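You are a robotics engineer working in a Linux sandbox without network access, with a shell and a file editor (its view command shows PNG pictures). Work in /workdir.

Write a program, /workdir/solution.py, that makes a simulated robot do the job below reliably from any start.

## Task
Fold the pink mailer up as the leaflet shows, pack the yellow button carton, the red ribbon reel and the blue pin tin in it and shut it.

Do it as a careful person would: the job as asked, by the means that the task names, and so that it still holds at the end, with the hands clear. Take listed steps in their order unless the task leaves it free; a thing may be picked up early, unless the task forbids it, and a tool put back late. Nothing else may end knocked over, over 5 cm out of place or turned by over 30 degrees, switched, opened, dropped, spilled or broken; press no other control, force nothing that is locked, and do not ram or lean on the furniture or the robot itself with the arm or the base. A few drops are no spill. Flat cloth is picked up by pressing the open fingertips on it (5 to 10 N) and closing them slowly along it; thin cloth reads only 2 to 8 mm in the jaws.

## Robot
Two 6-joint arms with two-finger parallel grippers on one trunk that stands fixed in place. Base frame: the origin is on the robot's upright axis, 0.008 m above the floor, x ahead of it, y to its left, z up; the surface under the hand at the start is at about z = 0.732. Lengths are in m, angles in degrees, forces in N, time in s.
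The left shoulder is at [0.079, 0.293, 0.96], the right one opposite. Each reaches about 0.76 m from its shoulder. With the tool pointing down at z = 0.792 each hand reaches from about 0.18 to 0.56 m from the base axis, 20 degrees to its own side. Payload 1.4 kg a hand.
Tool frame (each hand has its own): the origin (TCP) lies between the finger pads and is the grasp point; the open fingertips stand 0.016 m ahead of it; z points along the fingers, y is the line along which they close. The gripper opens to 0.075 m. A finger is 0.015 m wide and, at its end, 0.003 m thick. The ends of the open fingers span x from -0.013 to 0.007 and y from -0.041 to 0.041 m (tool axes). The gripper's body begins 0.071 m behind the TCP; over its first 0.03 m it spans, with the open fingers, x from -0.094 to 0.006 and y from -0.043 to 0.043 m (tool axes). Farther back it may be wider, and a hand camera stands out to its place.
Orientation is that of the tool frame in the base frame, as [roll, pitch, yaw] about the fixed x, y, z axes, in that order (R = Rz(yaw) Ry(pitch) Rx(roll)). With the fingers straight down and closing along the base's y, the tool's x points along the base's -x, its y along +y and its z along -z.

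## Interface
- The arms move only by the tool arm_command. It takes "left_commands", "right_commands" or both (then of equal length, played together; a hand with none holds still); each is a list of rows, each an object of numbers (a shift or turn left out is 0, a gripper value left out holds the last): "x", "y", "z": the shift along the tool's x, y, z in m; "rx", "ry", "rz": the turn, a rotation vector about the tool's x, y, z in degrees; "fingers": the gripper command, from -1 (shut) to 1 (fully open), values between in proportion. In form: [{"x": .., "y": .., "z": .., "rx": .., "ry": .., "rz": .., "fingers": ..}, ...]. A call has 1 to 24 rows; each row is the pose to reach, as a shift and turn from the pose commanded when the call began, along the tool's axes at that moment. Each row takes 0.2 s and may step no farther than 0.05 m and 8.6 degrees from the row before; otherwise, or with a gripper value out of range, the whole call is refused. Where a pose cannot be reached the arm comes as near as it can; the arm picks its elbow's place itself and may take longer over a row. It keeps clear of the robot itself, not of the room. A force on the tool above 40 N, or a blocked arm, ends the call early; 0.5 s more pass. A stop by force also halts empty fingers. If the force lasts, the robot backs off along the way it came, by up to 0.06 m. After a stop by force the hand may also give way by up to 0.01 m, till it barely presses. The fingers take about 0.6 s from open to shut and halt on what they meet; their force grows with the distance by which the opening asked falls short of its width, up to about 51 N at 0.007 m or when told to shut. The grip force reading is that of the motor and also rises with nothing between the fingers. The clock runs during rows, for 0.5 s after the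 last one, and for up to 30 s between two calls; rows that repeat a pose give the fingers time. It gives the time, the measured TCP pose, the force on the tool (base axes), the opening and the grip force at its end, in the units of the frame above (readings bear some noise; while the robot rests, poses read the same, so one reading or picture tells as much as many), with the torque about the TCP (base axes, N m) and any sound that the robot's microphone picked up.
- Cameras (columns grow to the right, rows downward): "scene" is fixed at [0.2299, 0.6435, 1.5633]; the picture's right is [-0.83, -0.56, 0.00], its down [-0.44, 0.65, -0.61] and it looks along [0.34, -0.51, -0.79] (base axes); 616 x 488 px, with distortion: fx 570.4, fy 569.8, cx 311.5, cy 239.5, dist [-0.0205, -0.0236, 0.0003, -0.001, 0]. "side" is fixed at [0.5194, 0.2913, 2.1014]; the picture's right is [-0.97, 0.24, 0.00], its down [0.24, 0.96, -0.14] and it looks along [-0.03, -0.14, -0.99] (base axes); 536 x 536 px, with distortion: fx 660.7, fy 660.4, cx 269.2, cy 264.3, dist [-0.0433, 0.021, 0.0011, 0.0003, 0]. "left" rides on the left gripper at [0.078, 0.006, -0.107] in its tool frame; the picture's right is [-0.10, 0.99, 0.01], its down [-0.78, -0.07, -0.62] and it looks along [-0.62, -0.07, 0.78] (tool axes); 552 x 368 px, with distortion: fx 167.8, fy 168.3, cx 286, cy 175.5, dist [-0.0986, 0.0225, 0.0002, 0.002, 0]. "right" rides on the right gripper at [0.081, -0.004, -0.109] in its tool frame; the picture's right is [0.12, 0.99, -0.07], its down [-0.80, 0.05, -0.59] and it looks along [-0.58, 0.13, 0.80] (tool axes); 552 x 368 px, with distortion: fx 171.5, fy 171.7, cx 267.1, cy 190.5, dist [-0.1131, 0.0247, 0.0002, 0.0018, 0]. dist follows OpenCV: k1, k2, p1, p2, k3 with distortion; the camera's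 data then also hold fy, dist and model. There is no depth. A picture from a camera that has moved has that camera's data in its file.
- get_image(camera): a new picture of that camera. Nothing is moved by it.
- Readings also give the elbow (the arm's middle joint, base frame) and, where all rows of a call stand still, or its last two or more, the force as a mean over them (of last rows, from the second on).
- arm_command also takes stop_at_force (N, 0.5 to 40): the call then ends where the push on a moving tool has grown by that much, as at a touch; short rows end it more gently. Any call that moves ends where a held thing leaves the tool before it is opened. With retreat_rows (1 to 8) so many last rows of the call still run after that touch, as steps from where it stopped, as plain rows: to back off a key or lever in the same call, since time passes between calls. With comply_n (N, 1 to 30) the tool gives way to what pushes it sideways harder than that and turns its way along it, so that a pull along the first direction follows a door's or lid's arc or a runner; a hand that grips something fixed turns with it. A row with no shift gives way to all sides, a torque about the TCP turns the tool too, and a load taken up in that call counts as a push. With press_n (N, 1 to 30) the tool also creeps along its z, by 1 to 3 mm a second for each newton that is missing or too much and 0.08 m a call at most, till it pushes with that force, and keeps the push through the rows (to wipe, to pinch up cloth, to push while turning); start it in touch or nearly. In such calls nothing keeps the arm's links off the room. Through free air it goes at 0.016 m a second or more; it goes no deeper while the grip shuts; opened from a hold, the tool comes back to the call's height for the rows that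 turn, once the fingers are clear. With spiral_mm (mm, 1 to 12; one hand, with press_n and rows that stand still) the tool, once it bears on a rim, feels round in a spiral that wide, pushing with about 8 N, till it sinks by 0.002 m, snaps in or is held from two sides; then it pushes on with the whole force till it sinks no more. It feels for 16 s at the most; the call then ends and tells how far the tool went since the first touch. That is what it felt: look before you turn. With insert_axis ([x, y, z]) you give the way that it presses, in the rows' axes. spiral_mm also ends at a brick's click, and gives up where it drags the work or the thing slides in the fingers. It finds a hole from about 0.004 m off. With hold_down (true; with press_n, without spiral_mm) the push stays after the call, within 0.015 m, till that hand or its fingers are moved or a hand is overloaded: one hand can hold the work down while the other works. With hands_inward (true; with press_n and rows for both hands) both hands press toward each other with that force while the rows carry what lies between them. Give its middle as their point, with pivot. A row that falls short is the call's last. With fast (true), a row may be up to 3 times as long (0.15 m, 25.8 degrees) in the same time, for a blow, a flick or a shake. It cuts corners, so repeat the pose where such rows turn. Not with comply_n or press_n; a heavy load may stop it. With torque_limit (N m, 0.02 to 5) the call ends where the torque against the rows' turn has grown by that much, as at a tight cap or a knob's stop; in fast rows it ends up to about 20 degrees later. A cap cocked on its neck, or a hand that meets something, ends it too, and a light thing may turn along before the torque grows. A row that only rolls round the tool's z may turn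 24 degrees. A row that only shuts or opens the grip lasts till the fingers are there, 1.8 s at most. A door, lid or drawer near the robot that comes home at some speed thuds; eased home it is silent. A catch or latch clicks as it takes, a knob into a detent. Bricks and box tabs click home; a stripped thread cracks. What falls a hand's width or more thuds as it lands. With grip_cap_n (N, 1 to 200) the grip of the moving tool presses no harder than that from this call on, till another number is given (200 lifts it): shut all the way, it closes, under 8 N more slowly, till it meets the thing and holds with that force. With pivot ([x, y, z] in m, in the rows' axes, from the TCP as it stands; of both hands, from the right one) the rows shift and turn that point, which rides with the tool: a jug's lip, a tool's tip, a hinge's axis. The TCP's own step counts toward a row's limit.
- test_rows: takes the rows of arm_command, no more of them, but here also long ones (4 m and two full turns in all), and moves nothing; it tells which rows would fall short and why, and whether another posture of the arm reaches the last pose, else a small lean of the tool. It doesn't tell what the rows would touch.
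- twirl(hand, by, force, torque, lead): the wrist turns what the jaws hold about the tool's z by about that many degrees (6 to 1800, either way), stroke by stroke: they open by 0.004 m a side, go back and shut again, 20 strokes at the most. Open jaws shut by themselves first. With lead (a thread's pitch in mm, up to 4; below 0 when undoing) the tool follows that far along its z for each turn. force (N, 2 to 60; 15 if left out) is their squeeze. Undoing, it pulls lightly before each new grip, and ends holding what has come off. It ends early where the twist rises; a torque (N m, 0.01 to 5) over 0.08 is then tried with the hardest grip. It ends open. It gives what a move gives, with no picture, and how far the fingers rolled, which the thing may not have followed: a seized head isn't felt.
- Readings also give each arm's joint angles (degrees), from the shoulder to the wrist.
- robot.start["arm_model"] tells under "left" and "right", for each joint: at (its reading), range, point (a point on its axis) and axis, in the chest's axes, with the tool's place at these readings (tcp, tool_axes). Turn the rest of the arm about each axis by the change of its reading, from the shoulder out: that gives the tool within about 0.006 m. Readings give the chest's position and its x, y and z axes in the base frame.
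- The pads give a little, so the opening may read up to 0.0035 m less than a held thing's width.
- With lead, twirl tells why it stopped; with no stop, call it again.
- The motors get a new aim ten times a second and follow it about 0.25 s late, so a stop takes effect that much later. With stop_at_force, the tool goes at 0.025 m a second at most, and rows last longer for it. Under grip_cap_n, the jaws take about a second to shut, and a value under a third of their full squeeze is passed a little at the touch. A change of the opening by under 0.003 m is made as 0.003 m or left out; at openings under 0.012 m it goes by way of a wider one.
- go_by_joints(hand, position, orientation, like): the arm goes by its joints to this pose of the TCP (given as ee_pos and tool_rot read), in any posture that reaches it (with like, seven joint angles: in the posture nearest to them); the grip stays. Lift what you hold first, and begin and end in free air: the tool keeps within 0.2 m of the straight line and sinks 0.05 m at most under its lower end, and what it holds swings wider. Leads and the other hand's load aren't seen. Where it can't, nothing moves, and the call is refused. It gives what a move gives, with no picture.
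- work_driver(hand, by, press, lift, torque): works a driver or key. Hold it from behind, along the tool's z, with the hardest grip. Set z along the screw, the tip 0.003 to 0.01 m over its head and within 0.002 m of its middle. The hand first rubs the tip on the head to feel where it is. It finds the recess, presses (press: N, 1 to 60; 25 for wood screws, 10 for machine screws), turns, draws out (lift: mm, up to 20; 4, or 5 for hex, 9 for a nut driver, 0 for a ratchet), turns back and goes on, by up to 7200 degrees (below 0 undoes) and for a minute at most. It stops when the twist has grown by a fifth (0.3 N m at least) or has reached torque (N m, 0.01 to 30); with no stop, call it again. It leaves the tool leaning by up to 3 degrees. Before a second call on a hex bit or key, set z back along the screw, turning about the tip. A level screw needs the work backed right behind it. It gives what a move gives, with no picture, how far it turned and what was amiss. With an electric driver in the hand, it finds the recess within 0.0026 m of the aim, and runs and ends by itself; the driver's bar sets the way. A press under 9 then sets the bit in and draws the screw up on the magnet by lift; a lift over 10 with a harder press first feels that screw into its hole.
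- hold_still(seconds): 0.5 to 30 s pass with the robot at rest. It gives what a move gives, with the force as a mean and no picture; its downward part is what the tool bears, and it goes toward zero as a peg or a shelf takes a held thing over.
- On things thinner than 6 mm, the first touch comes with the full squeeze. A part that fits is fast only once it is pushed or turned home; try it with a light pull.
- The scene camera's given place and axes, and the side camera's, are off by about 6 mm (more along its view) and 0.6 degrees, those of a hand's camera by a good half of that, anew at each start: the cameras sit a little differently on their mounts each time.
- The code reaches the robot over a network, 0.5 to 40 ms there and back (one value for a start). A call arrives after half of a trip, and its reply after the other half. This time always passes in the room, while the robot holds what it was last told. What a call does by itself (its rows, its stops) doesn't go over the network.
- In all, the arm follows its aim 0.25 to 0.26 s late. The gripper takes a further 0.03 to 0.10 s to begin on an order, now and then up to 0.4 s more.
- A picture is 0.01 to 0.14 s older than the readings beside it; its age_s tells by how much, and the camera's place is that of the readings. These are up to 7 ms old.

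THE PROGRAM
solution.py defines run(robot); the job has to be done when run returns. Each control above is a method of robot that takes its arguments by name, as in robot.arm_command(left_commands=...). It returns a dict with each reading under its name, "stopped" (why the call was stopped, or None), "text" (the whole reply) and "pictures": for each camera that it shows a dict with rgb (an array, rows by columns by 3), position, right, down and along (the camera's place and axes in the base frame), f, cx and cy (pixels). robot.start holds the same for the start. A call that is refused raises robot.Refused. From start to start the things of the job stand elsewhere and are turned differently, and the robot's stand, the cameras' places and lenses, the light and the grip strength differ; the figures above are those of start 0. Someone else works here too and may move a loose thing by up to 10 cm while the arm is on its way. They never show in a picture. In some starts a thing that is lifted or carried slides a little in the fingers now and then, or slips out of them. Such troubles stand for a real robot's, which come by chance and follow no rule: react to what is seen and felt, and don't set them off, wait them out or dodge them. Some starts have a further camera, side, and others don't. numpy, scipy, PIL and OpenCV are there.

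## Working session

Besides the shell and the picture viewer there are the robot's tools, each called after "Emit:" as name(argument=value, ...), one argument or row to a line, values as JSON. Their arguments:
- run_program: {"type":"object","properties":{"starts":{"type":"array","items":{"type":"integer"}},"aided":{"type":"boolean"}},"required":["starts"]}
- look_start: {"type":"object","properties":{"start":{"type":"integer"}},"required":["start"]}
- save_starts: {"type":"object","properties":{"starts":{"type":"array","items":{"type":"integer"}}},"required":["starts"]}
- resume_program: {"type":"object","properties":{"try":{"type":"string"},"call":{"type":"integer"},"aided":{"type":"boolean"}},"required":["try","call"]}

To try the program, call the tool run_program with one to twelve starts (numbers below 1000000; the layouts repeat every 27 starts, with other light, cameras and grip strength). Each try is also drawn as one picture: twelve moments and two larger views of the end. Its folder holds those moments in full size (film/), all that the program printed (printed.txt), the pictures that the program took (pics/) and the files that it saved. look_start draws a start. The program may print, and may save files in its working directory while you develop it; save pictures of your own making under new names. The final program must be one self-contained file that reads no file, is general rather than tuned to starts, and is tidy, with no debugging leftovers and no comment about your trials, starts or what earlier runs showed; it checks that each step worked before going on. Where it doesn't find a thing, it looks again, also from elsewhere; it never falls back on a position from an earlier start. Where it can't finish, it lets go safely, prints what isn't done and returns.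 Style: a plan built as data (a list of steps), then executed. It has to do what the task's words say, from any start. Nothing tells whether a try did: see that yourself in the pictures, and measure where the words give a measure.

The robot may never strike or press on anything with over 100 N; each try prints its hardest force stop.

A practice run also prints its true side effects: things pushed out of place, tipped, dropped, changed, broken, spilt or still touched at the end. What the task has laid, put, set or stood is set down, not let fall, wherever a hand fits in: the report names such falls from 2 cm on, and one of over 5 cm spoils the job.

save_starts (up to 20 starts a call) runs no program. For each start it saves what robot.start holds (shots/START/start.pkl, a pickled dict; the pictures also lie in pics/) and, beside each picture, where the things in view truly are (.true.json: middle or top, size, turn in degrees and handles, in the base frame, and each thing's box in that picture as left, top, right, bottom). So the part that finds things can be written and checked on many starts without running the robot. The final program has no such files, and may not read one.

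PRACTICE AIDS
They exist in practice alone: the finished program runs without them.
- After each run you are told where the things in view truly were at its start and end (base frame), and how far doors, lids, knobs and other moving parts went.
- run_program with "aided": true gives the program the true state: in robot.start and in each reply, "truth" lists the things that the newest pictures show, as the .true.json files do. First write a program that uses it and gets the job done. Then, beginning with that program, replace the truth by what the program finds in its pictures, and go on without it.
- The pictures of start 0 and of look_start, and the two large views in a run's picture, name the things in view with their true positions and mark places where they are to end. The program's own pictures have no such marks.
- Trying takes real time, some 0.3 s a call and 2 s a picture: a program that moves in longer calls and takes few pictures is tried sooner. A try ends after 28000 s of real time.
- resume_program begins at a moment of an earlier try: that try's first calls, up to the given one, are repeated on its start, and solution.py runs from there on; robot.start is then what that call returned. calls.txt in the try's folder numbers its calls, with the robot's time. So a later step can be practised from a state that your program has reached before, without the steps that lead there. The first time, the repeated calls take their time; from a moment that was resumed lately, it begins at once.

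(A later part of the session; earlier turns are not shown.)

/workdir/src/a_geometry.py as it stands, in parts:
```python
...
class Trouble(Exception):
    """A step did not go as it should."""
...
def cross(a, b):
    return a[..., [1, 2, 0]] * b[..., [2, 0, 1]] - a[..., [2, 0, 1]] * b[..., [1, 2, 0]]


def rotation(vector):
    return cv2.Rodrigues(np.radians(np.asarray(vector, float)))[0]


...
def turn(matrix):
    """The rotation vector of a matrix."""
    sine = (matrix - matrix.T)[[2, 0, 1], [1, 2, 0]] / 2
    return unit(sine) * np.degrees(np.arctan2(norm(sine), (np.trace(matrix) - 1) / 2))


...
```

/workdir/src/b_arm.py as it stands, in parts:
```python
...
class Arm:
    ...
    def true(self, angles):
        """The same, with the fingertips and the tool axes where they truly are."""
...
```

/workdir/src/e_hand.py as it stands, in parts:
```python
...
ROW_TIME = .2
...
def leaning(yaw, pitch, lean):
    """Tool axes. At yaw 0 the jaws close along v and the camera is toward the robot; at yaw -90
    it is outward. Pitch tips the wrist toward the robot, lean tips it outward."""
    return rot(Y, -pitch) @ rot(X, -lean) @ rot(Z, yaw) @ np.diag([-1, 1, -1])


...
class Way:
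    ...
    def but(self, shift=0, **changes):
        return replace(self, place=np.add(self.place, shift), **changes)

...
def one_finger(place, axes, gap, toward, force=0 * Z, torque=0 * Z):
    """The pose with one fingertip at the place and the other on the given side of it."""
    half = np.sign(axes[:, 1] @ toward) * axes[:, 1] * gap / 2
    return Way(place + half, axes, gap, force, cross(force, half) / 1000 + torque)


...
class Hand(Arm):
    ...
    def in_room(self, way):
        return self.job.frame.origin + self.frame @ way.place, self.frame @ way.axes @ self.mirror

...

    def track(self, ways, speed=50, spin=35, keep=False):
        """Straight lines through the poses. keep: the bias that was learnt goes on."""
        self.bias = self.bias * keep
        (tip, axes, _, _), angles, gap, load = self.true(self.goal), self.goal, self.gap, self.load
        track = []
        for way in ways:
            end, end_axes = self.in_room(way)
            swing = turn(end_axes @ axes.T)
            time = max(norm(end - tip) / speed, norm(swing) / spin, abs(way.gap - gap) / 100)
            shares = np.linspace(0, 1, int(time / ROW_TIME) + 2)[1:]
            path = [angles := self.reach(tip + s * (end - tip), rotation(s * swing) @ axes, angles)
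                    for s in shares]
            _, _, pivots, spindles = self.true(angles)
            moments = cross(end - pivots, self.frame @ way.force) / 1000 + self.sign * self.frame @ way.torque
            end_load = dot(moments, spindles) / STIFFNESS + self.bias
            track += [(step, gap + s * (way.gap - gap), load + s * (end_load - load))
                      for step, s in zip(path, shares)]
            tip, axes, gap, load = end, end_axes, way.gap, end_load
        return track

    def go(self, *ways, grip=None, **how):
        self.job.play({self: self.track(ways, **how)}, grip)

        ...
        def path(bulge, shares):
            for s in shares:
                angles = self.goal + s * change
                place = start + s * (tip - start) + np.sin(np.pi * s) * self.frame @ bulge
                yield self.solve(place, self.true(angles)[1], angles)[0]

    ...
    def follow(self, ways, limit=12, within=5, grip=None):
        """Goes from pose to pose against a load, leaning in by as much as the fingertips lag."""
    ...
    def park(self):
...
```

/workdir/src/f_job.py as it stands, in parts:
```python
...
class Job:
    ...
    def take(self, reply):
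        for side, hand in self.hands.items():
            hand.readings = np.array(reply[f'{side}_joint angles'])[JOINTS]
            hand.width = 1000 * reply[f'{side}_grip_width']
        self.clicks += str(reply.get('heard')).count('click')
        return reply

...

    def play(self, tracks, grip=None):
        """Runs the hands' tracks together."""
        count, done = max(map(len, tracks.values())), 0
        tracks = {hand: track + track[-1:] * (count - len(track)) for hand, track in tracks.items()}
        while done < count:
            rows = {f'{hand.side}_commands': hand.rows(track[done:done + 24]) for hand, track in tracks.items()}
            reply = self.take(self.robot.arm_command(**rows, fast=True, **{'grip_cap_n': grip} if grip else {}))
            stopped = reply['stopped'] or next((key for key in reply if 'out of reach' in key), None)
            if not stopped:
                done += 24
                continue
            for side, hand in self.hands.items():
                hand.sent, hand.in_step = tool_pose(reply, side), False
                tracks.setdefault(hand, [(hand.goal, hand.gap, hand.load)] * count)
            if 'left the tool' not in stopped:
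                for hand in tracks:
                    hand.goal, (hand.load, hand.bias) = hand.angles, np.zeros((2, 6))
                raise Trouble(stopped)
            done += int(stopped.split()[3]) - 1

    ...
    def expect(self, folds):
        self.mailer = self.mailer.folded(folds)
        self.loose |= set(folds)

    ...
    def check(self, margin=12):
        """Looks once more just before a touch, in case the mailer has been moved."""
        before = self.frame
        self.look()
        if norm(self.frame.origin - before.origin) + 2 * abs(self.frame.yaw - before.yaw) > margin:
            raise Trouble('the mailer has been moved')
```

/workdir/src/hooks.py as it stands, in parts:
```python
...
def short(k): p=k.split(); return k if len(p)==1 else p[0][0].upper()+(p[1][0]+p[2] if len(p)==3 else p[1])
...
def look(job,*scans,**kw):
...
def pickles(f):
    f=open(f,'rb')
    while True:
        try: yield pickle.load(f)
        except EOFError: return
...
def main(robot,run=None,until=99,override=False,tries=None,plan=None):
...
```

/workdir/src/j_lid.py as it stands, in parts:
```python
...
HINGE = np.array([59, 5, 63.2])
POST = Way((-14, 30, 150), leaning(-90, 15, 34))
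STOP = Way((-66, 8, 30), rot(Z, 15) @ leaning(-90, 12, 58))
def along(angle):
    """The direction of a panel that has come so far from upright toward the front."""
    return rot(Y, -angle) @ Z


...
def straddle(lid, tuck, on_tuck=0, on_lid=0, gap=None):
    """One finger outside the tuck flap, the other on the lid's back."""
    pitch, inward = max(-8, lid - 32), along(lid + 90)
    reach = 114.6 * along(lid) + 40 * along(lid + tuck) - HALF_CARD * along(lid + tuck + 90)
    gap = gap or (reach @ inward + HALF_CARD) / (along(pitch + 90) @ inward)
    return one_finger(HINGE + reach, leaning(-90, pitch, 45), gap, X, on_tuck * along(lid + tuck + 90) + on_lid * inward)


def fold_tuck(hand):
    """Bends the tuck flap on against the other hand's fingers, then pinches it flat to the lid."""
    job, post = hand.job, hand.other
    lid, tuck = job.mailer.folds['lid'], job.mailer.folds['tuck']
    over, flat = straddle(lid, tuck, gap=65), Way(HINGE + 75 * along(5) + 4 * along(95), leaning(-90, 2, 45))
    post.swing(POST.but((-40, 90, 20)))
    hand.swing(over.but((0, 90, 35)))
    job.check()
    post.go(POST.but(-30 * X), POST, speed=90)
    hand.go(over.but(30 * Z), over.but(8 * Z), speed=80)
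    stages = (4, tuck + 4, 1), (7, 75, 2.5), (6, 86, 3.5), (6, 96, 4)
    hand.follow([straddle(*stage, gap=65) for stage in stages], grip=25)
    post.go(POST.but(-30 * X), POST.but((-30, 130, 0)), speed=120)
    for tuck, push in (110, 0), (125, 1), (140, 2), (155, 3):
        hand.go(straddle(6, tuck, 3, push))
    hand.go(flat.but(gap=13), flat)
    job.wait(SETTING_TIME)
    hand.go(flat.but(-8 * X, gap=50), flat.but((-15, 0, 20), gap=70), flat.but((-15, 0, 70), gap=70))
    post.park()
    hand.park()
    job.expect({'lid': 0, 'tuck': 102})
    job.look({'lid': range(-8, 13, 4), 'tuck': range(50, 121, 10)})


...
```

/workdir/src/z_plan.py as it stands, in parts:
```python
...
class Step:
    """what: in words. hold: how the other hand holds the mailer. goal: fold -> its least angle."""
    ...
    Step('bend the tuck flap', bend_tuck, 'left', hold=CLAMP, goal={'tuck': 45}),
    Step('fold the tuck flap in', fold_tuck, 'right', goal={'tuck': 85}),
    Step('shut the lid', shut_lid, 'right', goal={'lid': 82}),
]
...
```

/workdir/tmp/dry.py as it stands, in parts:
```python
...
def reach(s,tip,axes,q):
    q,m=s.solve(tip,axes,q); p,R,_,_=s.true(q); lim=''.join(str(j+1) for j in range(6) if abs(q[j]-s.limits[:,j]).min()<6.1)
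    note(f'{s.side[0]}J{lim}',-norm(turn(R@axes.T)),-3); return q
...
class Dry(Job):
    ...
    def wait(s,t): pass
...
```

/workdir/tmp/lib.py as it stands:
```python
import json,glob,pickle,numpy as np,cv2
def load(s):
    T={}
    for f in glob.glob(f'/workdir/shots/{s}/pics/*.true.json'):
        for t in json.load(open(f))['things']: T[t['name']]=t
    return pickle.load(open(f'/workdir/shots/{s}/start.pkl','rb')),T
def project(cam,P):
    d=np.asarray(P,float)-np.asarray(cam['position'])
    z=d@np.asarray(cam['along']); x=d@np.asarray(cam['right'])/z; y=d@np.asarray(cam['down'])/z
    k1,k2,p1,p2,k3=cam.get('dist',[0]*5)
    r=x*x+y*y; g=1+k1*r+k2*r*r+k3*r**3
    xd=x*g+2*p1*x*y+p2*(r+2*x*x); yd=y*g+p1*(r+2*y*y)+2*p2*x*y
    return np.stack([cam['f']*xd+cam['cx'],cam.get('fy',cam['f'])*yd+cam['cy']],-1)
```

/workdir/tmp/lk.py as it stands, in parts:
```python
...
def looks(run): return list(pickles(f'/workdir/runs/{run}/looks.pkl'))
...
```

```bash
cd /workdir && cat > tmp/fin.py <<'E'
import sys; sys.path[:0]=['/workdir/src']
from hooks import *
for r in sys.argv[1:]:
    for f in sorted(glob.glob(f'/workdir/runs/{r}*/looks.pkl')):
        d=list(pickles(f))[-1]
        if d['true']: print(f.split('/')[-2],d['n'],' '.join(f'{short(k)}={v:.0f}' for k,v in d['true'].folds.items()))
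E
python3 tmp/fin.py 099 100_start12; cat tmp/lk.py; cat logs.sh
```

```text
099_start7 783 front=89 back=91 lid=67 tuck=104 Lfear=90 Lbear=90 Louter=90 Ltop=77 Linner=102 Lwing=88 Rfear=90 Rbear=90 Router=90 Rtop=83 Rinner=96 Rwing=92
100_start12 878 front=89 back=91 lid=68 tuck=104 Lfear=90 Lbear=90 Louter=90 Ltop=79 Linner=100 Lwing=88 Rfear=90 Rbear=90 Router=90 Rtop=90 Rinner=89 Rwing=89
"""offline looks: L=looks(run); views(run,d); draw"""
import sys,pickle,glob,time; sys.path[:0]=['/workdir/src','/workdir/tmp']
from hooks import *
def looks(run): return list(pickles(f'/workdir/runs/{run}/looks.pkl'))
_F={}
def files(run):
    if run not in _F: _F[run]=sorted((f for f in glob.glob(f'/workdir/runs/{run}/pics/*.png') if not f.split('/')[-1].startswith('000_')),key=lambda f:int(f.split('/')[-1].split('_')[0]))
    if 'resumed' in open(f'/workdir/runs/{run}/log.txt').readline(): return _F[run][1:]
    return _F[run]
def views(run,d):
    V=[]
    for v in d['views']:
        f=files(run)[v['picture']['n']]; p=dict(v['picture'],rgb=cv2.imread(f)[...,::-1]); V.append(View(p,v['pose'],v['slack'],v['rods'],v['cast'])); V[-1].name=f.split('_')[-1][:-4]
    return V
def draw(view,m,size=460,zoom=2):
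    im=cv2.resize(view.picture['rgb'][...,::-1],None,fx=zoom,fy=zoom,interpolation=cv2.INTER_CUBIC); e=Edges(view,m); o,c=e.search(2)
    for q,s,k in zip(e.pixel,e.outline,c): cv2.circle(im,(int(q[0]*zoom+1),int(q[1]*zoom+1)),1,((255,0,0) if s else (0,160,0)) if k>.3 else (0,255,255),-1)
    x,y=np.clip(view.project(m.origin+30*Z)*zoom-size/2,0,np.array(im.shape[1::-1])-size).astype(int)
    return im[y:y+size,x:x+size]
if __name__=='__main__':
    run=sys.argv[1]; L=looks(run); ims=[]
    for n in sys.argv[2:]:
        d=min(L,key=lambda d:abs(d['n']-int(n))); ims.append(np.hstack([draw(v,d['true'] or d['after'],400,1.5) for v in views(run,d)]))
    cv2.imwrite('/workdir/tmp/a.png',np.vstack(ims))
#!/bin/bash
# logs.sh N [grep pattern]: logs of the last N runs
cd /workdir; for d in $(ls -d runs/[0-9]* | sort | tail -${1:-1}); do echo "== $d"; grep -E "${2:-.}" $d/log.txt | cut -c1-${3:-170}; done; date +%H:%M
```

```bash
cd /workdir && tail -12 runs/099_start7/log.txt | cut -c1-250; echo; tail -12 runs/100_start12/log.txt | cut -c1-200; grep -E "shut_lid" runs/100_start12/moves.txt | cut -c1-150 | head -22; cat > tmp/fin2.py <<'E'
import sys; sys.path[:0]=['/workdir/src']
from hooks import *
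for d in list(pickles('/workdir/runs/099_start7/looks.pkl'))[-5:]:
    print(d['n'],' '.join(f'{short(k)}={v:.1f}' for k,v in d['true'].folds.items()))
print({k:v for k,v in d['T'].items() if 'lid' in k or 'tuck' in k or k=='pink mailer'})
E
python3 tmp/fin2.py
```

```text
#683 744s   look q0.84 -0.1,-2.1,-0.6 Ltop 69/77
#683 744s [20] fold_wing left ok 423,63,-8 Ltop=77 Linner=102 Lwing=88
#694 771s [21] bend_tuck left ok 425,62,-9 tuck=60
#700 777s   look q0.86 1.6,-0.3,-0.3 Ltop 70/77 Rtop 75/83 Rinner 89/96
#729 815s   look q0.88 0.8,-0.8,-0.4 Ltop 70/77 Rtop 70/83
#729 815s [22] fold_tuck right ok 425,64,-8 tuck=102
#761 870s   look q0.92 0.9,-0.1,-0.6 Lfear 83/90
#761 870s [23] shut_lid right FAIL the lid crease stands at 85 degrees 419,60,-11 lid=91
#783 915s   look q0.75 0.4,-0.1,-0.1 lid 86/67 tuck 89/104
#783 915s [23] shut_lid right FAIL the lid crease stands at 67 degrees 422,63,-11 lid=67 tuck=104
#783 915s GAVE UP
#783 915s end real 897 cpu 63

#780 838s [20] fold_wing left ok 389,33,3 Lwing=88 lid=-2
#791 864s [21] bend_tuck left ok 393,30,1 tuck=60
#803 876s   look q0.85 0.7,-0.9,0.5 Ltop 71/79 Rfear 83/90
#823 906s   look q0.84 1.2,-0.4,0.5 Rfear 81/90 Rinner 81/89
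#823 906s [22] fold_tuck right ok 392,31,1 tuck=102
#829 912s   look q0.83 0.6,-0.3,0.4 Ltop 72/79
#854 960s   look q0.70 1.4,0.1,0.4 lid 80/67 tuck 91/104
#854 960s [23] shut_lid right FAIL the lid crease stands at 67 degrees 389,27,-3 lid=67
#878 1006s   look q0.74 0.7,-0.3,0.2 lid 84/68 tuck 89/104 Rbear 83/90
#878 1006s [23] shut_lid right FAIL the lid crease stands at 68 degrees 387,25,-5
#878 1006s GAVE UP
#878 1006s end real 1939 cpu 74
#824 shut_lid:96 l -88,138,100 e-2,-0,0 f2,-1,-5 g0 c-1,0,0,-1 
#825 shut_lid:97 r 59,94,236 e-1,-1,-1 f0,0,0 g65 c-1,0,0,-1 
#830 shut_lid:99 l -65,7,32 e1,-1,2 f0,-1,-0 g0 c-1,0,0,-0 
#831 shut_lid:101 r 51,5,171 e-3,0,-1 f0,0,0 g56 c5,0,0,-0 
#832 shut_lid:102 r 17,5,157 e-6,-0,-1 f-2,1,-1 g43 c2,-1,0,-0 lid=13
#833 shut_lid:102 r 20,4,157 e-3,-1,-1 f-1,1,-1 g43 c2,-1,0,-0 
#834 shut_lid:102 r 16,5,148 e7,0,3 f-2,-0,-2 g46 c2,-1,0,-1 tuck=111
#835 shut_lid:102 r 12,6,146 e3,1,2 f-2,-0,-2 g44 c1,-2,0,-2 lid=16
#836 shut_lid:102 r 1,6,134 e2,1,3 f-2,-1,-3 g45 c1,-2,0,-2 lid=25 tuck=115
#837 shut_lid:102 r -10,5,120 e1,-0,2 f-1,-1,-4 g45 c1,-2,0,-2 lid=36 tuck=118
#838 shut_lid:102 r -20,3,102 e-1,-2,-4 f-1,1,-2 g45 c1,-2,0,-2 lid=50
#839 shut_lid:102 r -26,4,90 e-0,-1,-1 f1,-1,-2 g45 c1,-4,0,-2 lid=59
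#840 shut_lid:102 r -30,6,75 e0,1,-1 f4,-1,0 g45 c0,-4,0,-3 lid=69
#841 shut_lid:104 r -67,14,70 e-9,9,-9 f-1,0,-1 g72 c1,-6,0,-4 lid=86 tuck=101
#842 shut_lid:106 r -70,14,63 e-4,9,-9 f-1,-0,-2 g72 c1,-6,0,-4 lid=90
#843 shut_lid:106 r -72,13,59 e-0,8,-2 f-0,-2,-8 g72 c2,-5,0,-4 
#844 shut_lid:106 r -73,14,58 e-1,9,-4 f-1,-2,-14 g72 c2,-5,0,-4 
#846 shut_lid:108 r -36,96,174 e1,1,-1 f-0,-1,0 g72 c2,-5,0,-4 lid=67 tuck=104
#847 shut_lid:109 l -82,138,103 e4,-0,3 f1,0,-4 g0 c2,-5,0,-4 
#848 shut_lid:110 l 2,191,131 e2,1,1 f0,-1,-1 g0 c2,-5,0,-4 
#849 shut_lid:111 r -1,191,130 e-1,1,-0 f0,-1,-0 g28 c2,-5,0,-4 
#856 shut_lid:96 l -86,137,101 e0,-1,1 f-1,3,-1 g0 c-1,-0,0,-0 
729 front=89.8 back=90.4 lid=0.3 tuck=102.3 Lfear=89.6 Lbear=89.6 Louter=89.7 Ltop=77.1 Linner=102.0 Lwing=87.9 Rfear=89.5 Rbear=89.5 Router=89.6 Rtop=82.9 Rinner=96.4 Rwing=92.5
735 front=89.8 back=90.4 lid=0.3 tuck=102.3 Lfear=89.6 Lbear=89.6 Louter=89.7 Ltop=77.1 Linner=102.0 Lwing=87.9 Rfear=89.5 Rbear=89.5 Router=89.6 Rtop=82.9 Rinner=96.4 Rwing=92.5
761 front=89.6 back=91.2 lid=90.8 tuck=100.5 Lfear=89.6 Lbear=89.6 Louter=89.7 Ltop=77.1 Linner=102.1 Lwing=89.1 Rfear=89.5 Rbear=89.5 Router=89.6 Rtop=82.9 Rinner=96.4 Rwing=92.4
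767 front=89.6 back=91.2 lid=90.8 tuck=100.5 Lfear=89.6 Lbear=89.6 Louter=89.7 Ltop=77.1 Linner=102.1 Lwing=89.1 Rfear=89.5 Rbear=89.5 Router=89.6 Rtop=82.9 Rinner=96.4 Rwing=92.4
783 front=89.4 back=91.2 lid=67.0 tuck=103.9 Lfear=89.6 Lbear=89.6 Louter=89.7 Ltop=77.1 Linner=102.1 Lwing=88.5 Rfear=89.5 Rbear=89.5 Router=89.6 Rtop=82.9 Rinner=96.4 Rwing=92.4
{'pink mailer': {'name': 'pink mailer', 'centre': [0.424, 0.062, 0.741], 'size': [0.186, 0.118, 0.003], 'yaw': -101.0, 'tilt': 0, 'foot_top_z': [0.739, 0.742]}, 'left lid wing': {'name': 'pink mailer left lid wing', 'centre': [0.434, 0.144, 0.804], 'handles': [[0.415, 0.148, 0.787]], 'moves': 'turns', 'axis': [-0.91, 0.17, 0.37], 'pivot': [0.445, 0.141, 0.825], 'now': 88.5, 'shut_open': [90.0, 0.0]}, 'lid': {'name': 'pink mailer lid', 'centre': [0.428, 0.061, 0.825], 'moves': 'turns', 'axis': [-0.19, -0.98, 0.0], 'pivot': [0.481, 0.051, 0.804], 'now': 67.0, 'shut_open': [90.0, 0.0]}, 'tuck flap': {'name': 'pink mailer tuck flap', 'centre': [0.372, 0.072, 0.819], 'handles': [[0.37, 0.072, 0.799]], 'moves': 'turns', 'axis': [-0.19, -0.98, 0.0], 'pivot': [0.376, 0.071, 0.847], 'now': 103.9, 'shut_open': [90.0, 0.0]}, 'right lid wing': {'name': 'pink mailer right lid wing', 'centre': [0.404, -0.017, 0.804], 'handles': [[0.385, -0.012, 0.787]], 'moves': 'turns', 'axis': [0.91, -0.17, -0.37], 'pivot': [0.414, -0.02, 0.825], 'now': 92.4, 'shut_open': [90.0, 0.0]}}
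```

```bash
cd /workdir && python3 - <<'E'
import re
p='src/e_hand.py'; s=open(p).read()
old=s[s.index("    def track(self"):s.index("    def go(self")]
new='''    def bearing(self, way, angles):
        """How far the joints must be sent past their aim to exert a pose's force and torque."""
        tip, _, pivots, spindles = self.true(angles)
        moments = cross(tip - pivots, self.frame @ way.force) / 1000 + self.sign * self.frame @ way.torque
        return dot(moments, spindles) / STIFFNESS + self.bias

    def track(self, ways, speed=50, spin=35, keep=False):
        """Straight lines through the poses. keep: the bias that was learnt goes on."""
        self.bias = self.bias * keep
        (tip, axes, _, _), angles, gap, load = self.true(self.goal), self.goal, self.gap, self.load
        track = []
        for way in ways:
            end, end_axes = self.in_room(way)
            swing = turn(end_axes @ axes.T)
            time = max(norm(end - tip) / speed, norm(swing) / spin, abs(way.gap - gap) / 100,
                       norm(self.bearing(way, angles) - load) / 45)
            shares = np.linspace(0, 1, int(time / ROW_TIME) + 2)[1:]
            path = [angles := self.reach(tip + s * (end - tip), rotation(s * swing) @ axes, angles)
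                    for s in shares]
            end_load = self.bearing(way, angles)
            track += [(step, gap + s * (way.gap - gap), load + s * (end_load - load))
                      for step, s in zip(path, shares)]
            tip, axes, gap, load = end, end_axes, way.gap, end_load
        return track

'''
s=s.replace(old,new); open(p,'w').write(s)

p='src/f_job.py'; s=open(p).read()
old=s[s.index("    def play(self"):s.index("            stopped = reply['stopped']")]
new='''    def command(self, tracks, grip):
        before = {hand: dict(vars(hand)) for hand in tracks}
        rows = {f'{hand.side}_commands': hand.rows(track) for hand, track in tracks.items()}
        try:
            return self.take(self.robot.arm_command(**rows, fast=True, **{'grip_cap_n': grip} if grip else {}))
        except self.robot.Refused as refusal:
            for hand, state in before.items():
                vars(hand).update(state)
            raise Trouble(str(refusal)) from refusal

    def play(self, tracks, grip=None):
        """Runs the hands' tracks together."""
        count, done = max(map(len, tracks.values())), 0
        tracks = {hand: track + track[-1:] * (count - len(track)) for hand, track in tracks.items()}
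        while done < count:
            reply = self.command({hand: track[done:done + 24] for hand, track in tracks.items()}, grip)
'''
s=s.replace(old,new); open(p,'w').write(s)

p='src/j_lid.py'; s=open(p).read()
old=s[s.index("def fold_tuck(hand)"):]
new='''def lower_lid(hand):
    """Bends the tuck flap past square against the other hand, and brings the lid down with it held so."""
    job, other = hand.job, hand.other
    lid, tuck = job.mailer.folds['lid'], job.mailer.folds['tuck']
    over = straddle(lid, tuck, gap=65)
    other.swing(POST.but((-40, 90, 20)))
    hand.swing(over.but((0, 90, 35)))
    job.check()
    other.go(POST.but(-30 * X), POST, speed=90)
    hand.go(over.but(30 * Z), over.but(8 * Z), speed=80)
    stages = (4, tuck + 4, 1), (7, 75, 2.5), (6, 86, 3.5), (6, 96, 4)
    hand.follow([straddle(*stage, gap=65) for stage in stages], grip=25)
    other.go(POST.but(-30 * X), POST.but((-75, 10, -25)), STOP.but((-15, 30, 20)), STOP, speed=100)
    hand.follow([straddle(angle, interp(angle, (10, 40, 70), (106, 112, 112)), 3, 2.5) for angle in range(10, 71, 10)])


def shut_lid(hand):
    """Brings the lid down and presses it home."""
    def on_lid(lid, pitch, gap, push, radius=84):
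        place = HINGE + radius * along(lid) - HALF_CARD * along(lid + 90)
        return one_finger(place, leaning(-90, pitch, 45), gap, -X, push * along(lid + 90))

    job, stop = hand.job, hand.other
    lower_lid(hand)
    hand.go(on_lid(73, 22, 50, 3), on_lid(75, 8, 58, 3), on_lid(78, 5, 72, 3), keep=True)
    for stage in (84, 3, 72, 4, 90), (91, 3, 72, 6, 95), (91, 3, 72, 12, 95):
        hand.go(on_lid(*stage))
    job.wait(2 * SETTING_TIME)
    hand.go(*(on_lid(angle, 3, 72, 0, 95) for angle in (90, 80, 60, 40)), on_lid(40, 3, 72, 0, 95).but((0, 90, 40)))
    stop.go(STOP.but((-15, 50, 10)), STOP.but((-20, 130, 70)), speed=90)
    stop.park()
    hand.park()
    job.wait(SETTING_TIME)
    job.expect({'lid': 90, 'tuck': 95})
    job.look({'lid': range(0, 93, 3)})
'''
s=s.replace(old,new); open(p,'w').write(s)
p='src/z_plan.py'; s=open(p).read()
s=s.replace("    Step('fold the tuck flap in', fold_tuck, 'right', goal={'tuck': 85}),\n","")
open(p,'w').write(s)
E
cat tmp/dry.py | head -60; cat > solution.py <<'E'
import sys; sys.path[:0]=['/workdir/src']
import hooks
def run(robot): hooks.main(robot,'[01][09][09]',override=True,tries=1)
E
```

```text
import sys,time,pickle; sys.path[:0]=['/workdir/src','/workdir/tmp']
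from lib import load
from z_plan import *
st,T=load(7)
W={}
def note(k,v,lim):
    if v<lim: W[k]=min(W.get(k,999),round(v))
def balls(h):
    r=h.rods(h.goal,h.gap); return np.vstack([np.c_[r[:,:3]*s+r[:,3:6]*(1-s),r[:,6]] for s in np.linspace(0,1,6)])
_reach=Hand.reach
def reach(s,tip,axes,q):
    q,m=s.solve(tip,axes,q); p,R,_,_=s.true(q); lim=''.join(str(j+1) for j in range(6) if abs(q[j]-s.limits[:,j]).min()<6.1)
    note(f'{s.side[0]}J{lim}',-norm(turn(R@axes.T)),-3); return q
Hand.reach=reach
class Dry(Job):
    def play(s,tracks,grip=None):
        for h,tr in tracks.items():
            B=balls(h.other)
            for q,g,l in tr[::-3]:
                r=h.rods(q,g); note(h.side[0]+'T',clearance(r,TRUNK),3); note('arms',clearance(r,B),8); note(h.side[0]+'Z',(np.minimum(r[:6,2],r[:6,5])-r[:6,6]).min()-740,5)
            h.rows(tr); h.readings=h.goal; h.width=max(h.gap,2.4)
    def look(s,*a,**k): s.frame=s.mailer; return []
    def wait(s,t): pass
class R: start=st
def dry(x,y,yaw,steps,folds={}):
    j=Dry(R); j.mailer=j.frame=Mailer(np.array([x,y,740.]),yaw).folded(folds); out=[]
    for h in j.hands.values(): h.errors['tilt']*=0; h.park()
    for i in steps:
        W.clear(); s=PLAN[i]
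        try: attempt(j,s)
        except Trouble as e: W[str(e)]=0
        if s.action is lift_front: j.expect({'front':17})
        if W: out.append(f'{i}:'+','.join(f'{k}{v:+}' for k,v in W.items()))
    return ' '.join(out)
if __name__=='__main__':
    from multiprocessing import Pool
    a,b=map(int,sys.argv[1:3]); P=eval(sys.argv[3]); F={} if a<12 else {k:90 for k in BLANK.names[1:] if k not in('lid','tuck','left wing','right wing')}
    print({i:PLAN[i].action.__name__ for i in range(a,b)})
    def f(p): return dry(*p,range(a,b),F)
    P=list(P)
    for p,r in zip(P,Pool(2).map(f,P)): print(p,r)
```

```bash
cd /workdir && OMP_NUM_THREADS=1 python3 tmp/dry.py 19 23 "[(385,20,0),(423,62,-9)]"; grep -n "resumed" runs/099_start7/log.txt; sed -n '692,695p' runs/099_start7/calls.txt | cut -c1-100
```

```text
{19: 'fold_wing', 20: 'fold_wing', 21: 'bend_tuck', 22: 'shut_lid'}
(385, 20, 0) 22:lZ+4
(423, 62, -9) 20:lJ4-15 21:lJ4-8 22:lZ+4
1:#360 375s resumed 11 375.4 0.0,0.0,0.0,0.0,-0.1,-0.1
692 770.8 s get_image
693 770.8 s get_image
694 770.8 s get_image
695 774.5 s arm_command
```

Emit:
resume_program(
  try="100_start12",
  call=791,
  aided=true,
)

```text
start 12: the program ran to its end; ended at 928 s after 44 calls; force stops 0; side effects: none; picture: runs/101_start12/film.png
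truly, at the start (base frame, m): pink mailer middle [0.373, 0.041, 0.742], turned -74.0 degrees; yellow button carton middle [0.544, -0.279, 0.758], turned -152.0 degrees; pink mailer inside top [0.377, 0.042, 0.743], turned -74.0 degrees; red ribbon reel middle [0.389, -0.329, 0.758], turned 16.0 degrees; blue pin tin middle [0.469, -0.297, 0.758], turned -104.0 degrees; pink mailer front wall middle [0.286, 0.017, 0.742], turned to 0.0 degrees (shut 90.0, open 0.0); pink mailer left front ear middle [0.256, 0.129, 0.742], turned to -0.0 degrees (shut 90.0, open 0.0); pink mailer left outer wall middle [0.339, 0.162, 0.742], turned to -0.0 degrees (shut 90.0, open 0.0); pink mailer right front ear middle [0.319, -0.095, 0.742], turned to -0.0 degrees (shut 90.0, open 0.0); pink mailer left wall top middle [0.33, 0.195, 0.742], turned to 0.0 degrees (shut 90.0, open 0.0); pink mailer right outer wall middle [0.407, -0.079, 0.742], turned to -0.0 degrees (shut 90.0, open 0.0); pink mailer back wall middle [0.46, 0.066, 0.742], turned to -0.0 degrees (shut 90.0, open 0.0); pink mailer left inner wall middle [0.321, 0.228, 0.742], turned to 0.0 degrees (shut 90.0, open 0.0); pink mailer left back ear middle [0.428, 0.177, 0.742], turned to 0.0 degrees (shut 90.0, open 0.0); pink mailer right wall top middle [0.417, -0.113, 0.742], turned to 0.0 degrees (shut 90.0, open 0.0); pink mailer right inner wall middle [0.426, -0.146, 0.742], turned to 0.0 degrees (shut 90.0, open 0.0)
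truly, at the end (base frame, m): pink mailer right wall top middle [0.394, -0.062, 0.805], turned to 90.3 degrees (shut 90.0, open 0.0); pink mailer left wall top middle [0.395, 0.119, 0.806], turned to 78.8 degrees (shut 90.0, open 0.0); pink mailer right outer wall middle [0.394, -0.065, 0.774], turned to 89.6 degrees (shut 90.0, open 0.0); pink mailer left outer wall middle [0.395, 0.122, 0.774], turned to 89.7 degrees (shut 90.0, open 0.0); pink mailer right lid wing middle [0.395, -0.054, 0.779], turned to 89.1 degrees (shut 90.0, open 0.0); pink mailer right inner wall middle [0.394, -0.058, 0.774], turned to 89.0 degrees (shut 90.0, open 0.0); pink mailer left inner wall middle [0.395, 0.115, 0.775], turned to 100.4 degrees (shut 90.0, open 0.0); pink mailer left lid wing middle [0.396, 0.111, 0.779], turned to 89.1 degrees (shut 90.0, open 0.0); notions board middle [0.481, -0.302, 0.745], turned -79.0 degrees; pink mailer lid middle [0.395, 0.029, 0.803], turned to 91.5 degrees (shut 90.0, open 0.0); pink mailer tuck flap middle [0.338, 0.029, 0.772], turned to 88.1 degrees (shut 90.0, open 0.0); pink mailer front wall middle [0.335, 0.029, 0.773], turned to 89.4 degrees (shut 90.0, open 0.0); pink mailer back wall middle [0.453, 0.028, 0.774], turned to 90.8 degrees (shut 90.0, open 0.0); small yellow t-shirt middle [0.478, 0.52, 0.775], its own corners (two of the hem, then the upper outer ends) [[0.445, 0.511, 0.753], [0.47, 0.503, 0.746], [0.529, 0.429, 0.745], [0.46, 0.622, 0.746]], the middle of its top edge [0.523, 0.533, 0.746], 21% lying open; washing tub middle [0.477, 0.522, 0.781], turned -95.0 degrees; mailer leaflet middle [0.828, -0.041, 0.873], turned -96.0 degrees
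truly, parts that move: pink mailer front wall turns from 90 (shut) to 0 (open) degrees: 0 at the start, 0 to 142.1 on the way, 89.4 at the end; pink mailer left front ear turns from 90 (shut) to 0 (open) degrees: -0 at the start, -15.2 to 146.4 on the way, 89.5 at the end; pink mailer left outer wall turns from 90 (shut) to 0 (open) degrees: -0 at the start, -0 to 90.5 on the way, 89.7 at the end; pink mailer right front ear turns from 90 (shut) to 0 (open) degrees: -0 at the start, -15.2 to 148.1 on the way, 89.5 at the end; pink mailer left wall top turns from 90 (shut) to 0 (open) degrees: 0 at the start, 0 to 79.5 on the way, 78.8 at the end; pink mailer right outer wall turns from 90 (shut) to 0 (open) degrees: -0 at the start, -0 to 90.4 on the way, 89.6 at the end; pink mailer back wall turns from 90 (shut) to 0 (open) degrees: -0 at the start, -0 to 140.7 on the way, 90.8 at the end; pink mailer left inner wall turns from 90 (shut) to 0 (open) degrees: 0 at the start, 0 to 123.8 on the way, 100.4 at the end
```

```bash
cd /workdir && ./logs.sh 1; cut -c1-130 runs/101_start12/moves.txt
```

```text
== runs/101_start12
#791 864s resumed 22 863.7 0.0,0.0,0.0,-0.1,0.0,-0.2
#797 869s   look q0.86 1.6,-1.1,0.5 Rfear 83/90
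#803 874s   look q0.85 0.8,-0.8,0.4 Ltop 72/79
#835 928s   look q0.87 1.6,-1.1,-0.2 tuck 95/88 Rfear 81/90
#835 928s [22] shut_lid right ok 393,31,-0 lid=92 tuck=88
#835 928s end real 97 cpu 3
19:00
#792 hold:17 r -58,97,95 e3,-0,1 f-1,0,0 g32 c-1,1,0,-0 lid=-2
#793 hold:17 r -0,191,131 e-0,1,1 f0,-1,-1 g0 c-1,1,0,-0 
#798 lower_lid:68 l -54,118,169 e0,-2,-1 f-0,2,1 g0 c-2,1,0,-1 
#799 lower_lid:69 r 69,95,231 e-0,0,1 f0,-0,-0 g64 c-2,1,0,-1 
#804 lower_lid:71 l -15,30,148 e-1,-0,-2 f-1,0,1 g0 c-1,1,0,-0 
#805 lower_lid:72 r 66,5,199 e-3,-0,-4 f0,0,1 g64 c-1,1,0,-0 
#806 lower_lid:74 r 46,4,187 e0,-1,-0 f0,-0,-1 g64 c-1,1,0,-0 lid=3 tuck=70
#807 lower_lid:74 r 36,5,177 e-2,-0,-3 f0,0,-2 g64 c-1,1,0,-0 lid=7 tuck=78
#808 lower_lid:74 r 39,7,170 e-1,2,-3 f0,0,-2 g64 c-1,1,0,-0 tuck=89
#809 lower_lid:74 r 40,7,165 e-0,2,-1 f2,0,-3 g64 c-1,1,0,-0 tuck=97
#810 lower_lid:75 l -65,8,28 e1,0,-2 f-2,2,2 g0 c-1,1,0,-0 
#811 lower_lid:76 r 18,7,157 e-5,2,-0 f0,-0,-3 g45 c-1,1,0,-0 lid=10 tuck=104
#812 lower_lid:76 r 19,7,157 e-4,2,-0 f1,-1,-3 g42 c-1,1,0,-0 
#813 lower_lid:76 r 16,6,149 e6,1,5 f1,-2,-5 g45 c-1,1,0,-0 tuck=111
#814 lower_lid:76 r 14,5,147 e4,0,3 f-0,-2,-4 g45 c-1,1,0,-0 lid=13
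#815 lower_lid:76 r 6,4,138 e8,-1,6 f0,-2,-6 g45 c-1,1,0,-0 lid=20 tuck=117
#816 lower_lid:76 r 4,3,134 e6,-2,2 f-1,-1,-5 g46 c-1,1,0,-0 lid=23
#817 lower_lid:76 r 3,4,132 e5,-1,0 f-2,-1,-4 g46 c-1,1,0,-0 
#818 lower_lid:76 r -10,4,119 e2,-1,-0 f-1,-1,-4 g46 c-1,1,0,-0 lid=35 tuck=120
#819 lower_lid:76 r -21,4,107 e-1,-1,0 f2,-1,-5 g46 c-2,1,0,-0 lid=46
#820 lower_lid:76 r -28,4,93 e-1,-1,1 f3,-2,-6 g46 c-2,2,0,-0 lid=56
#821 lower_lid:76 r -32,3,75 e-1,-2,-1 f3,-0,-3 g46 c0,3,0,-0 lid=70 tuck=117
#822 shut_lid:87 r -74,15,66 e-15,10,-13 f-1,-1,-2 g72 c-3,-1,0,-1 lid=89 tuck=91
#823 shut_lid:89 r -75,15,62 e-9,10,-10 f-1,-1,-3 g72 c-3,-1,0,-1 
#824 shut_lid:89 r -74,12,61 e-2,7,-0 f1,-3,-10 g72 c-2,-0,0,-1 tuck=88
#825 shut_lid:89 r -75,14,58 e-3,9,-3 f-0,-3,-15 g71 c-2,-0,0,-1 
#827 shut_lid:91 r -38,96,176 e-1,1,1 f0,-0,-1 g72 c-2,1,0,-1 
#828 shut_lid:92 l -87,138,103 e-1,-0,3 f3,-4,-7 g0 c-2,1,0,-1 
#829 shut_lid:93 l 1,190,130 e1,0,-0 f-0,0,0 g0 c-2,1,0,-1 
#830 shut_lid:94 r -1,189,131 e-1,-1,1 f0,0,-0 g25 c-2,1,0,-1 
```

View /workdir/runs/101_start12/film.png

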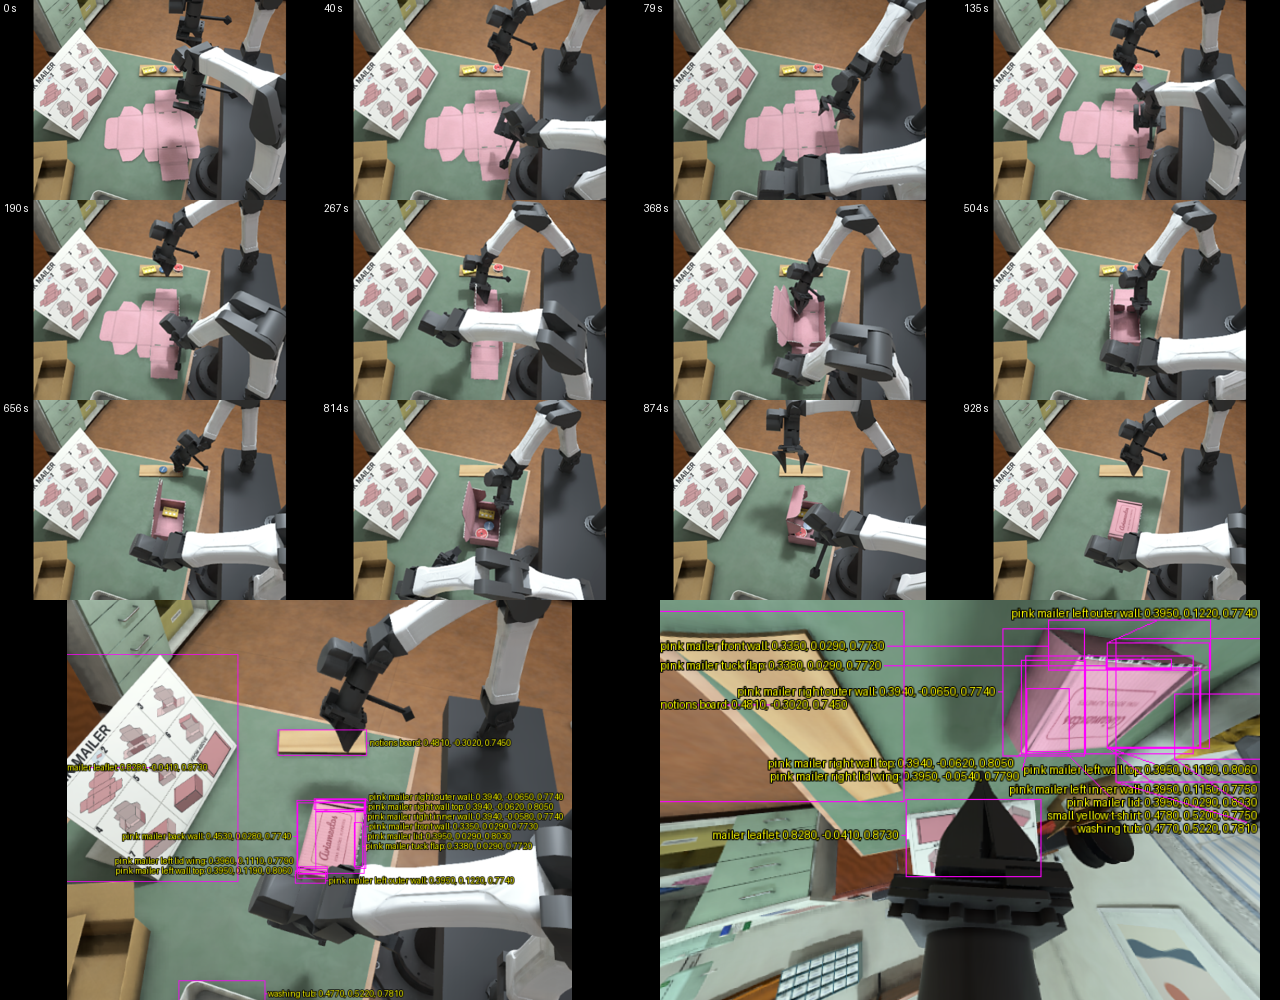

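```bash
cd /workdir && grep -E "fold_back" runs/100_start12/moves.txt | cut -c1-120 | head -24; grep -E "fold_wing" runs/100_start12/moves.txt | cut -c1-120 | head -50
```

```text
#243 fold_back:115 l 211,107,132 e-1,2,1 f0,-1,-0 g1 c-0,-0,0,0 
#245 fold_back:116 l 60,60,176 e-2,2,-0 f-1,-1,-0 g1 c-0,-0,4,0 back=88 lid=8
#246 fold_back:119 l 6,53,64 e-13,3,-5 f-1,0,-0 g1 c-0,-0,0,0 back=131 lid=5
#247 fold_back:120 l 20,33,42 e-10,3,-1 f-2,-1,-4 g1 c-0,-0,0,0 back=136 lid=2
#248 fold_back:120 l 19,32,42 e-10,2,-1 f-1,-2,-4 g1 c-0,-0,0,0 
#249 fold_back:120 l 20,32,42 e-10,2,-1 f0,-2,-5 g1 c-0,-0,0,0 Lbear=-3 Rbear=-3
#250 fold_back:120 l 20,32,41 e-10,2,-1 f1,-2,-5 g1 c-0,-0,0,0 
#251 fold_back:120 l 18,32,37 e-4,2,4 f1,-5,-9 g0 c-0,-0,0,0 back=140 Rbear=-6
#252 fold_back:120 l 17,32,37 e-5,2,3 f2,-6,-10 g0 c-0,-0,0,0 Lbear=-8 Rbear=-8
#273 fold_back:115 l 55,105,206 e0,0,0 f0,-0,-0 g1 c-0,1,0,-0 
#274 fold_back:116 l 57,57,175 e-5,-1,-1 f-0,-0,0 g1 c-0,1,0,-0 back=93
#275 fold_back:119 l 4,54,65 e-15,4,-5 f-1,-1,-1 g1 c-0,1,0,-0 back=133
#276 fold_back:120 l 19,34,42 e-10,4,-1 f-2,-2,-4 g1 c-0,1,0,-0 back=136
#277 fold_back:120 l 19,34,41 e-10,4,-2 f-1,-2,-4 g1 c-0,1,0,-0 Rbear=-3
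#278 fold_back:120 l 22,31,41 e-7,1,-2 f-1,-2,-4 g1 c-0,1,0,-0 Lbear=-4
#279 fold_back:120 l 30,29,38 e1,-1,-5 f-1,-0,-1 g1 c-0,1,0,-0 back=132
#280 fold_back:120 l 29,29,31 e7,-1,-2 f-3,-0,-0 g0 c-0,1,0,-0 back=138
#281 fold_back:120 l 27,30,33 e5,0,-0 f-4,-0,0 g1 c-0,1,0,-0 
#282 fold_back:120 l 25,30,35 e3,0,1 f-4,-0,-0 g1 c-0,1,0,-0 
#283 fold_back:120 l 24,30,36 e2,0,2 f-3,-1,-3 g1 c-0,1,0,-0 
#285 fold_back:122 l 132,191,175 e-1,1,-1 f-1,-0,1 g1 c-1,1,0,1 back=77
#286 fold_back:124 l -1,192,130 e-1,2,-0 f-0,-2,0 g1 c-1,1,0,1 
#684 fold_wing:24 r 84,165,131 e-1,2,-1 f0,-1,0 g0 c-1,0,0,0 
#685 fold_wing:25 r 83,118,112 e-2,-0,0 f1,-0,-0 g0 c-1,0,0,0 
#686 fold_wing:26 r 64,117,114 e-0,-1,2 f0,0,-1 g0 c-1,0,0,0 
#687 fold_wing:26 r 42,116,111 e-4,-2,-1 f-2,0,-0 g0 c-1,-1,1,0 Rwing=12
#688 fold_wing:26 r 36,116,112 e-3,0,0 f-2,-1,-0 g0 c-2,-1,1,-1 Rwing=18
#689 fold_wing:26 r 32,113,112 e1,1,0 f-1,-3,-1 g0 c-2,-1,1,-1 lid=9 Rwing=28
#690 fold_wing:26 r 29,104,114 e3,-2,2 f-1,-2,-1 g0 c-2,-1,1,-1 Rwing=42
#691 fold_wing:26 r 28,99,115 e4,1,3 f0,-4,-2 g0 c-2,-1,1,-1 Rwing=51
#692 fold_wing:26 r 35,92,116 e11,4,4 f-6,-5,-2 g0 c-2,-1,1,-1 lid=12 Rwing=48
#693 fold_wing:26 r 37,92,115 e14,4,3 f-5,-5,-2 g0 c-2,-1,1,-1 Rwing=42
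#694 fold_wing:26 r 34,92,115 e11,3,3 f-2,-5,-2 g0 c-2,-1,1,-1 Rwing=52
#695 fold_wing:26 r -4,79,107 e-28,-10,-5 f3,-0,-0 g0 c-2,-1,0,-1 lid=-1 Rwing=77
#696 fold_wing:26 r 8,73,109 e-17,-7,-3 f-4,-0,0 g0 c-1,1,0,0 lid=-5 Rwing=73
#697 fold_wing:26 r 21,79,109 e-4,-1,-3 f-1,-0,1 g0 c1,2,0,1 Rwing=60
#698 fold_wing:26 r 23,80,109 e-2,1,-3 f1,0,1 g0 c1,3,0,1 lid=-8
#699 fold_wing:27 r 29,73,110 e0,3,-2 f1,-1,0 g0 c4,5,0,3 Rwing=63
#700 fold_wing:27 r 35,65,112 e0,4,-0 f1,-3,-2 g0 c6,7,0,4 lid=-12 Rwing=69
#701 fold_wing:27 r 41,58,113 e-0,2,1 f5,-4,-3 g0 c8,8,0,5 lid=-15 Rwing=76
#702 fold_wing:27 r 49,53,115 e1,2,3 f9,-4,-2 g0 c10,10,0,5 lid=-18 Rwing=79
#704 fold_wing:29 r 25,152,123 e2,-0,1 f-1,0,-0 g0 c10,9,0,4 Rwing=46
#705 fold_wing:30 r -0,188,129 e-0,-2,-1 f-0,0,1 g0 c10,9,0,4 lid=-8
#710 fold_wing:24 r 85,164,132 e0,1,-0 f0,-0,-0 g0 c-1,-1,0,-0 
#711 fold_wing:25 r 81,116,107 e-3,-2,-5 f1,1,2 g0 c-1,-1,0,-0 
#712 fold_wing:26 r 66,116,116 e1,-2,4 f-0,1,-1 g0 c-1,-1,0,-0 
#713 fold_wing:26 r 36,116,110 e-11,-2,-2 f0,-0,0 g0 c-1,-1,0,-0 
#714 fold_wing:26 r 41,117,110 e-6,-1,-2 f1,-0,0 g0 c-1,-1,0,-0 
#715 fold_wing:26 r 46,117,112 e-1,-1,-0 f0,-0,-0 g0 c-1,-1,0,-0 
#716 fold_wing:26 r 35,116,114 e-4,0,2 f2,-2,-2 g0 c-1,-1,0,-0 Rwing=48
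#717 fold_wing:26 r 29,109,114 e-2,-3,2 f2,-1,-1 g0 c-1,-1,0,-0 Rwing=59
#718 fold_wing:26 r 29,104,115 e3,-2,3 f2,-1,-1 g0 c-1,-1,0,-0 Rwing=65
#719 fold_wing:26 r 27,97,115 e3,-1,3 f2,-1,-2 g0 c-1,-1,0,-0 Rwing=75
#720 fold_wing:26 r 27,89,111 e3,0,-1 f1,-1,1 g0 c-1,-1,0,-0 Rwing=86
#721 fold_wing:26 r 30,82,113 e5,2,1 f2,-2,-0 g0 c-1,-1,0,-0 Rwing=98
#722 fold_wing:26 r 32,81,114 e7,2,2 f4,-1,-0 g0 c-1,-1,0,-0 
#723 fold_wing:26 r 26,78,114 e1,-1,2 f0,-1,-1 g0 c-1,-1,0,-0 Rwing=100
#724 fold_wing:27 r 28,71,112 e-0,1,-0 f-1,-2,-1 g0 c-1,-1,0,-0 Rwing=113
#725 fold_wing:27 r 38,62,115 e3,0,3 f-0,-1,-3 g0 c-1,-1,0,-0 lid=-10 Rwing=128
#726 fold_wing:27 r 43,59,111 e2,4,-1 f-0,-2,-1 g0 c-1,-1,0,-0 Rwing=137
#727 fold_wing:27 r 43,55,112 e2,-1,-0 f3,-0,1 g0 c-1,-1,0,-0 Rwing=140
#728 fold_wing:27 r 49,52,114 e1,1,2 f3,-1,-1 g0 c-1,-1,0,-0 Rwing=151
#730 fold_wing:29 r 26,154,123 e2,2,1 f-0,-1,-1 g0 c-1,-1,0,-0 Rwing=89
#731 fold_wing:30 r 1,187,132 e1,-3,2 f1,1,-1 g0 c-1,-1,0,-0 
#755 fold_wing:24 l 85,163,131 e1,-0,-1 f0,-0,0 g0 c-1,0,0,1 lid=-8
#756 fold_wing:25 l 82,115,113 e-3,-3,1 f1,1,-0 g0 c-1,0,0,1 
#757 fold_wing:26 l 66,116,114 e1,-2,2 f-0,1,-1 g0 c-1,0,0,1 Lwing=3 lid=-4
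#758 fold_wing:26 l 41,114,114 e-6,-3,2 f-2,1,-1 g0 c-1,0,1,1 Lwing=11 lid=9
#759 fold_wing:26 l 46,118,115 e-0,0,3 f-2,0,-2 g0 c-1,0,1,1 Lwing=7 lid=6
#760 fold_wing:26 l 36,117,112 e-3,1,0 f-1,-1,-2 g0 c-1,0,1,1 Lwing=17 lid=10
#761 fold_wing:26 l 32,112,112 e1,-0,-0 f-1,-1,-1 g0 c-1,0,1,1 Lwing=28
#762 fold_wing:26 l 28,107,112 e2,2,-0 f0,-3,-2 g0 c-1,0,1,1 Lwing=39
```

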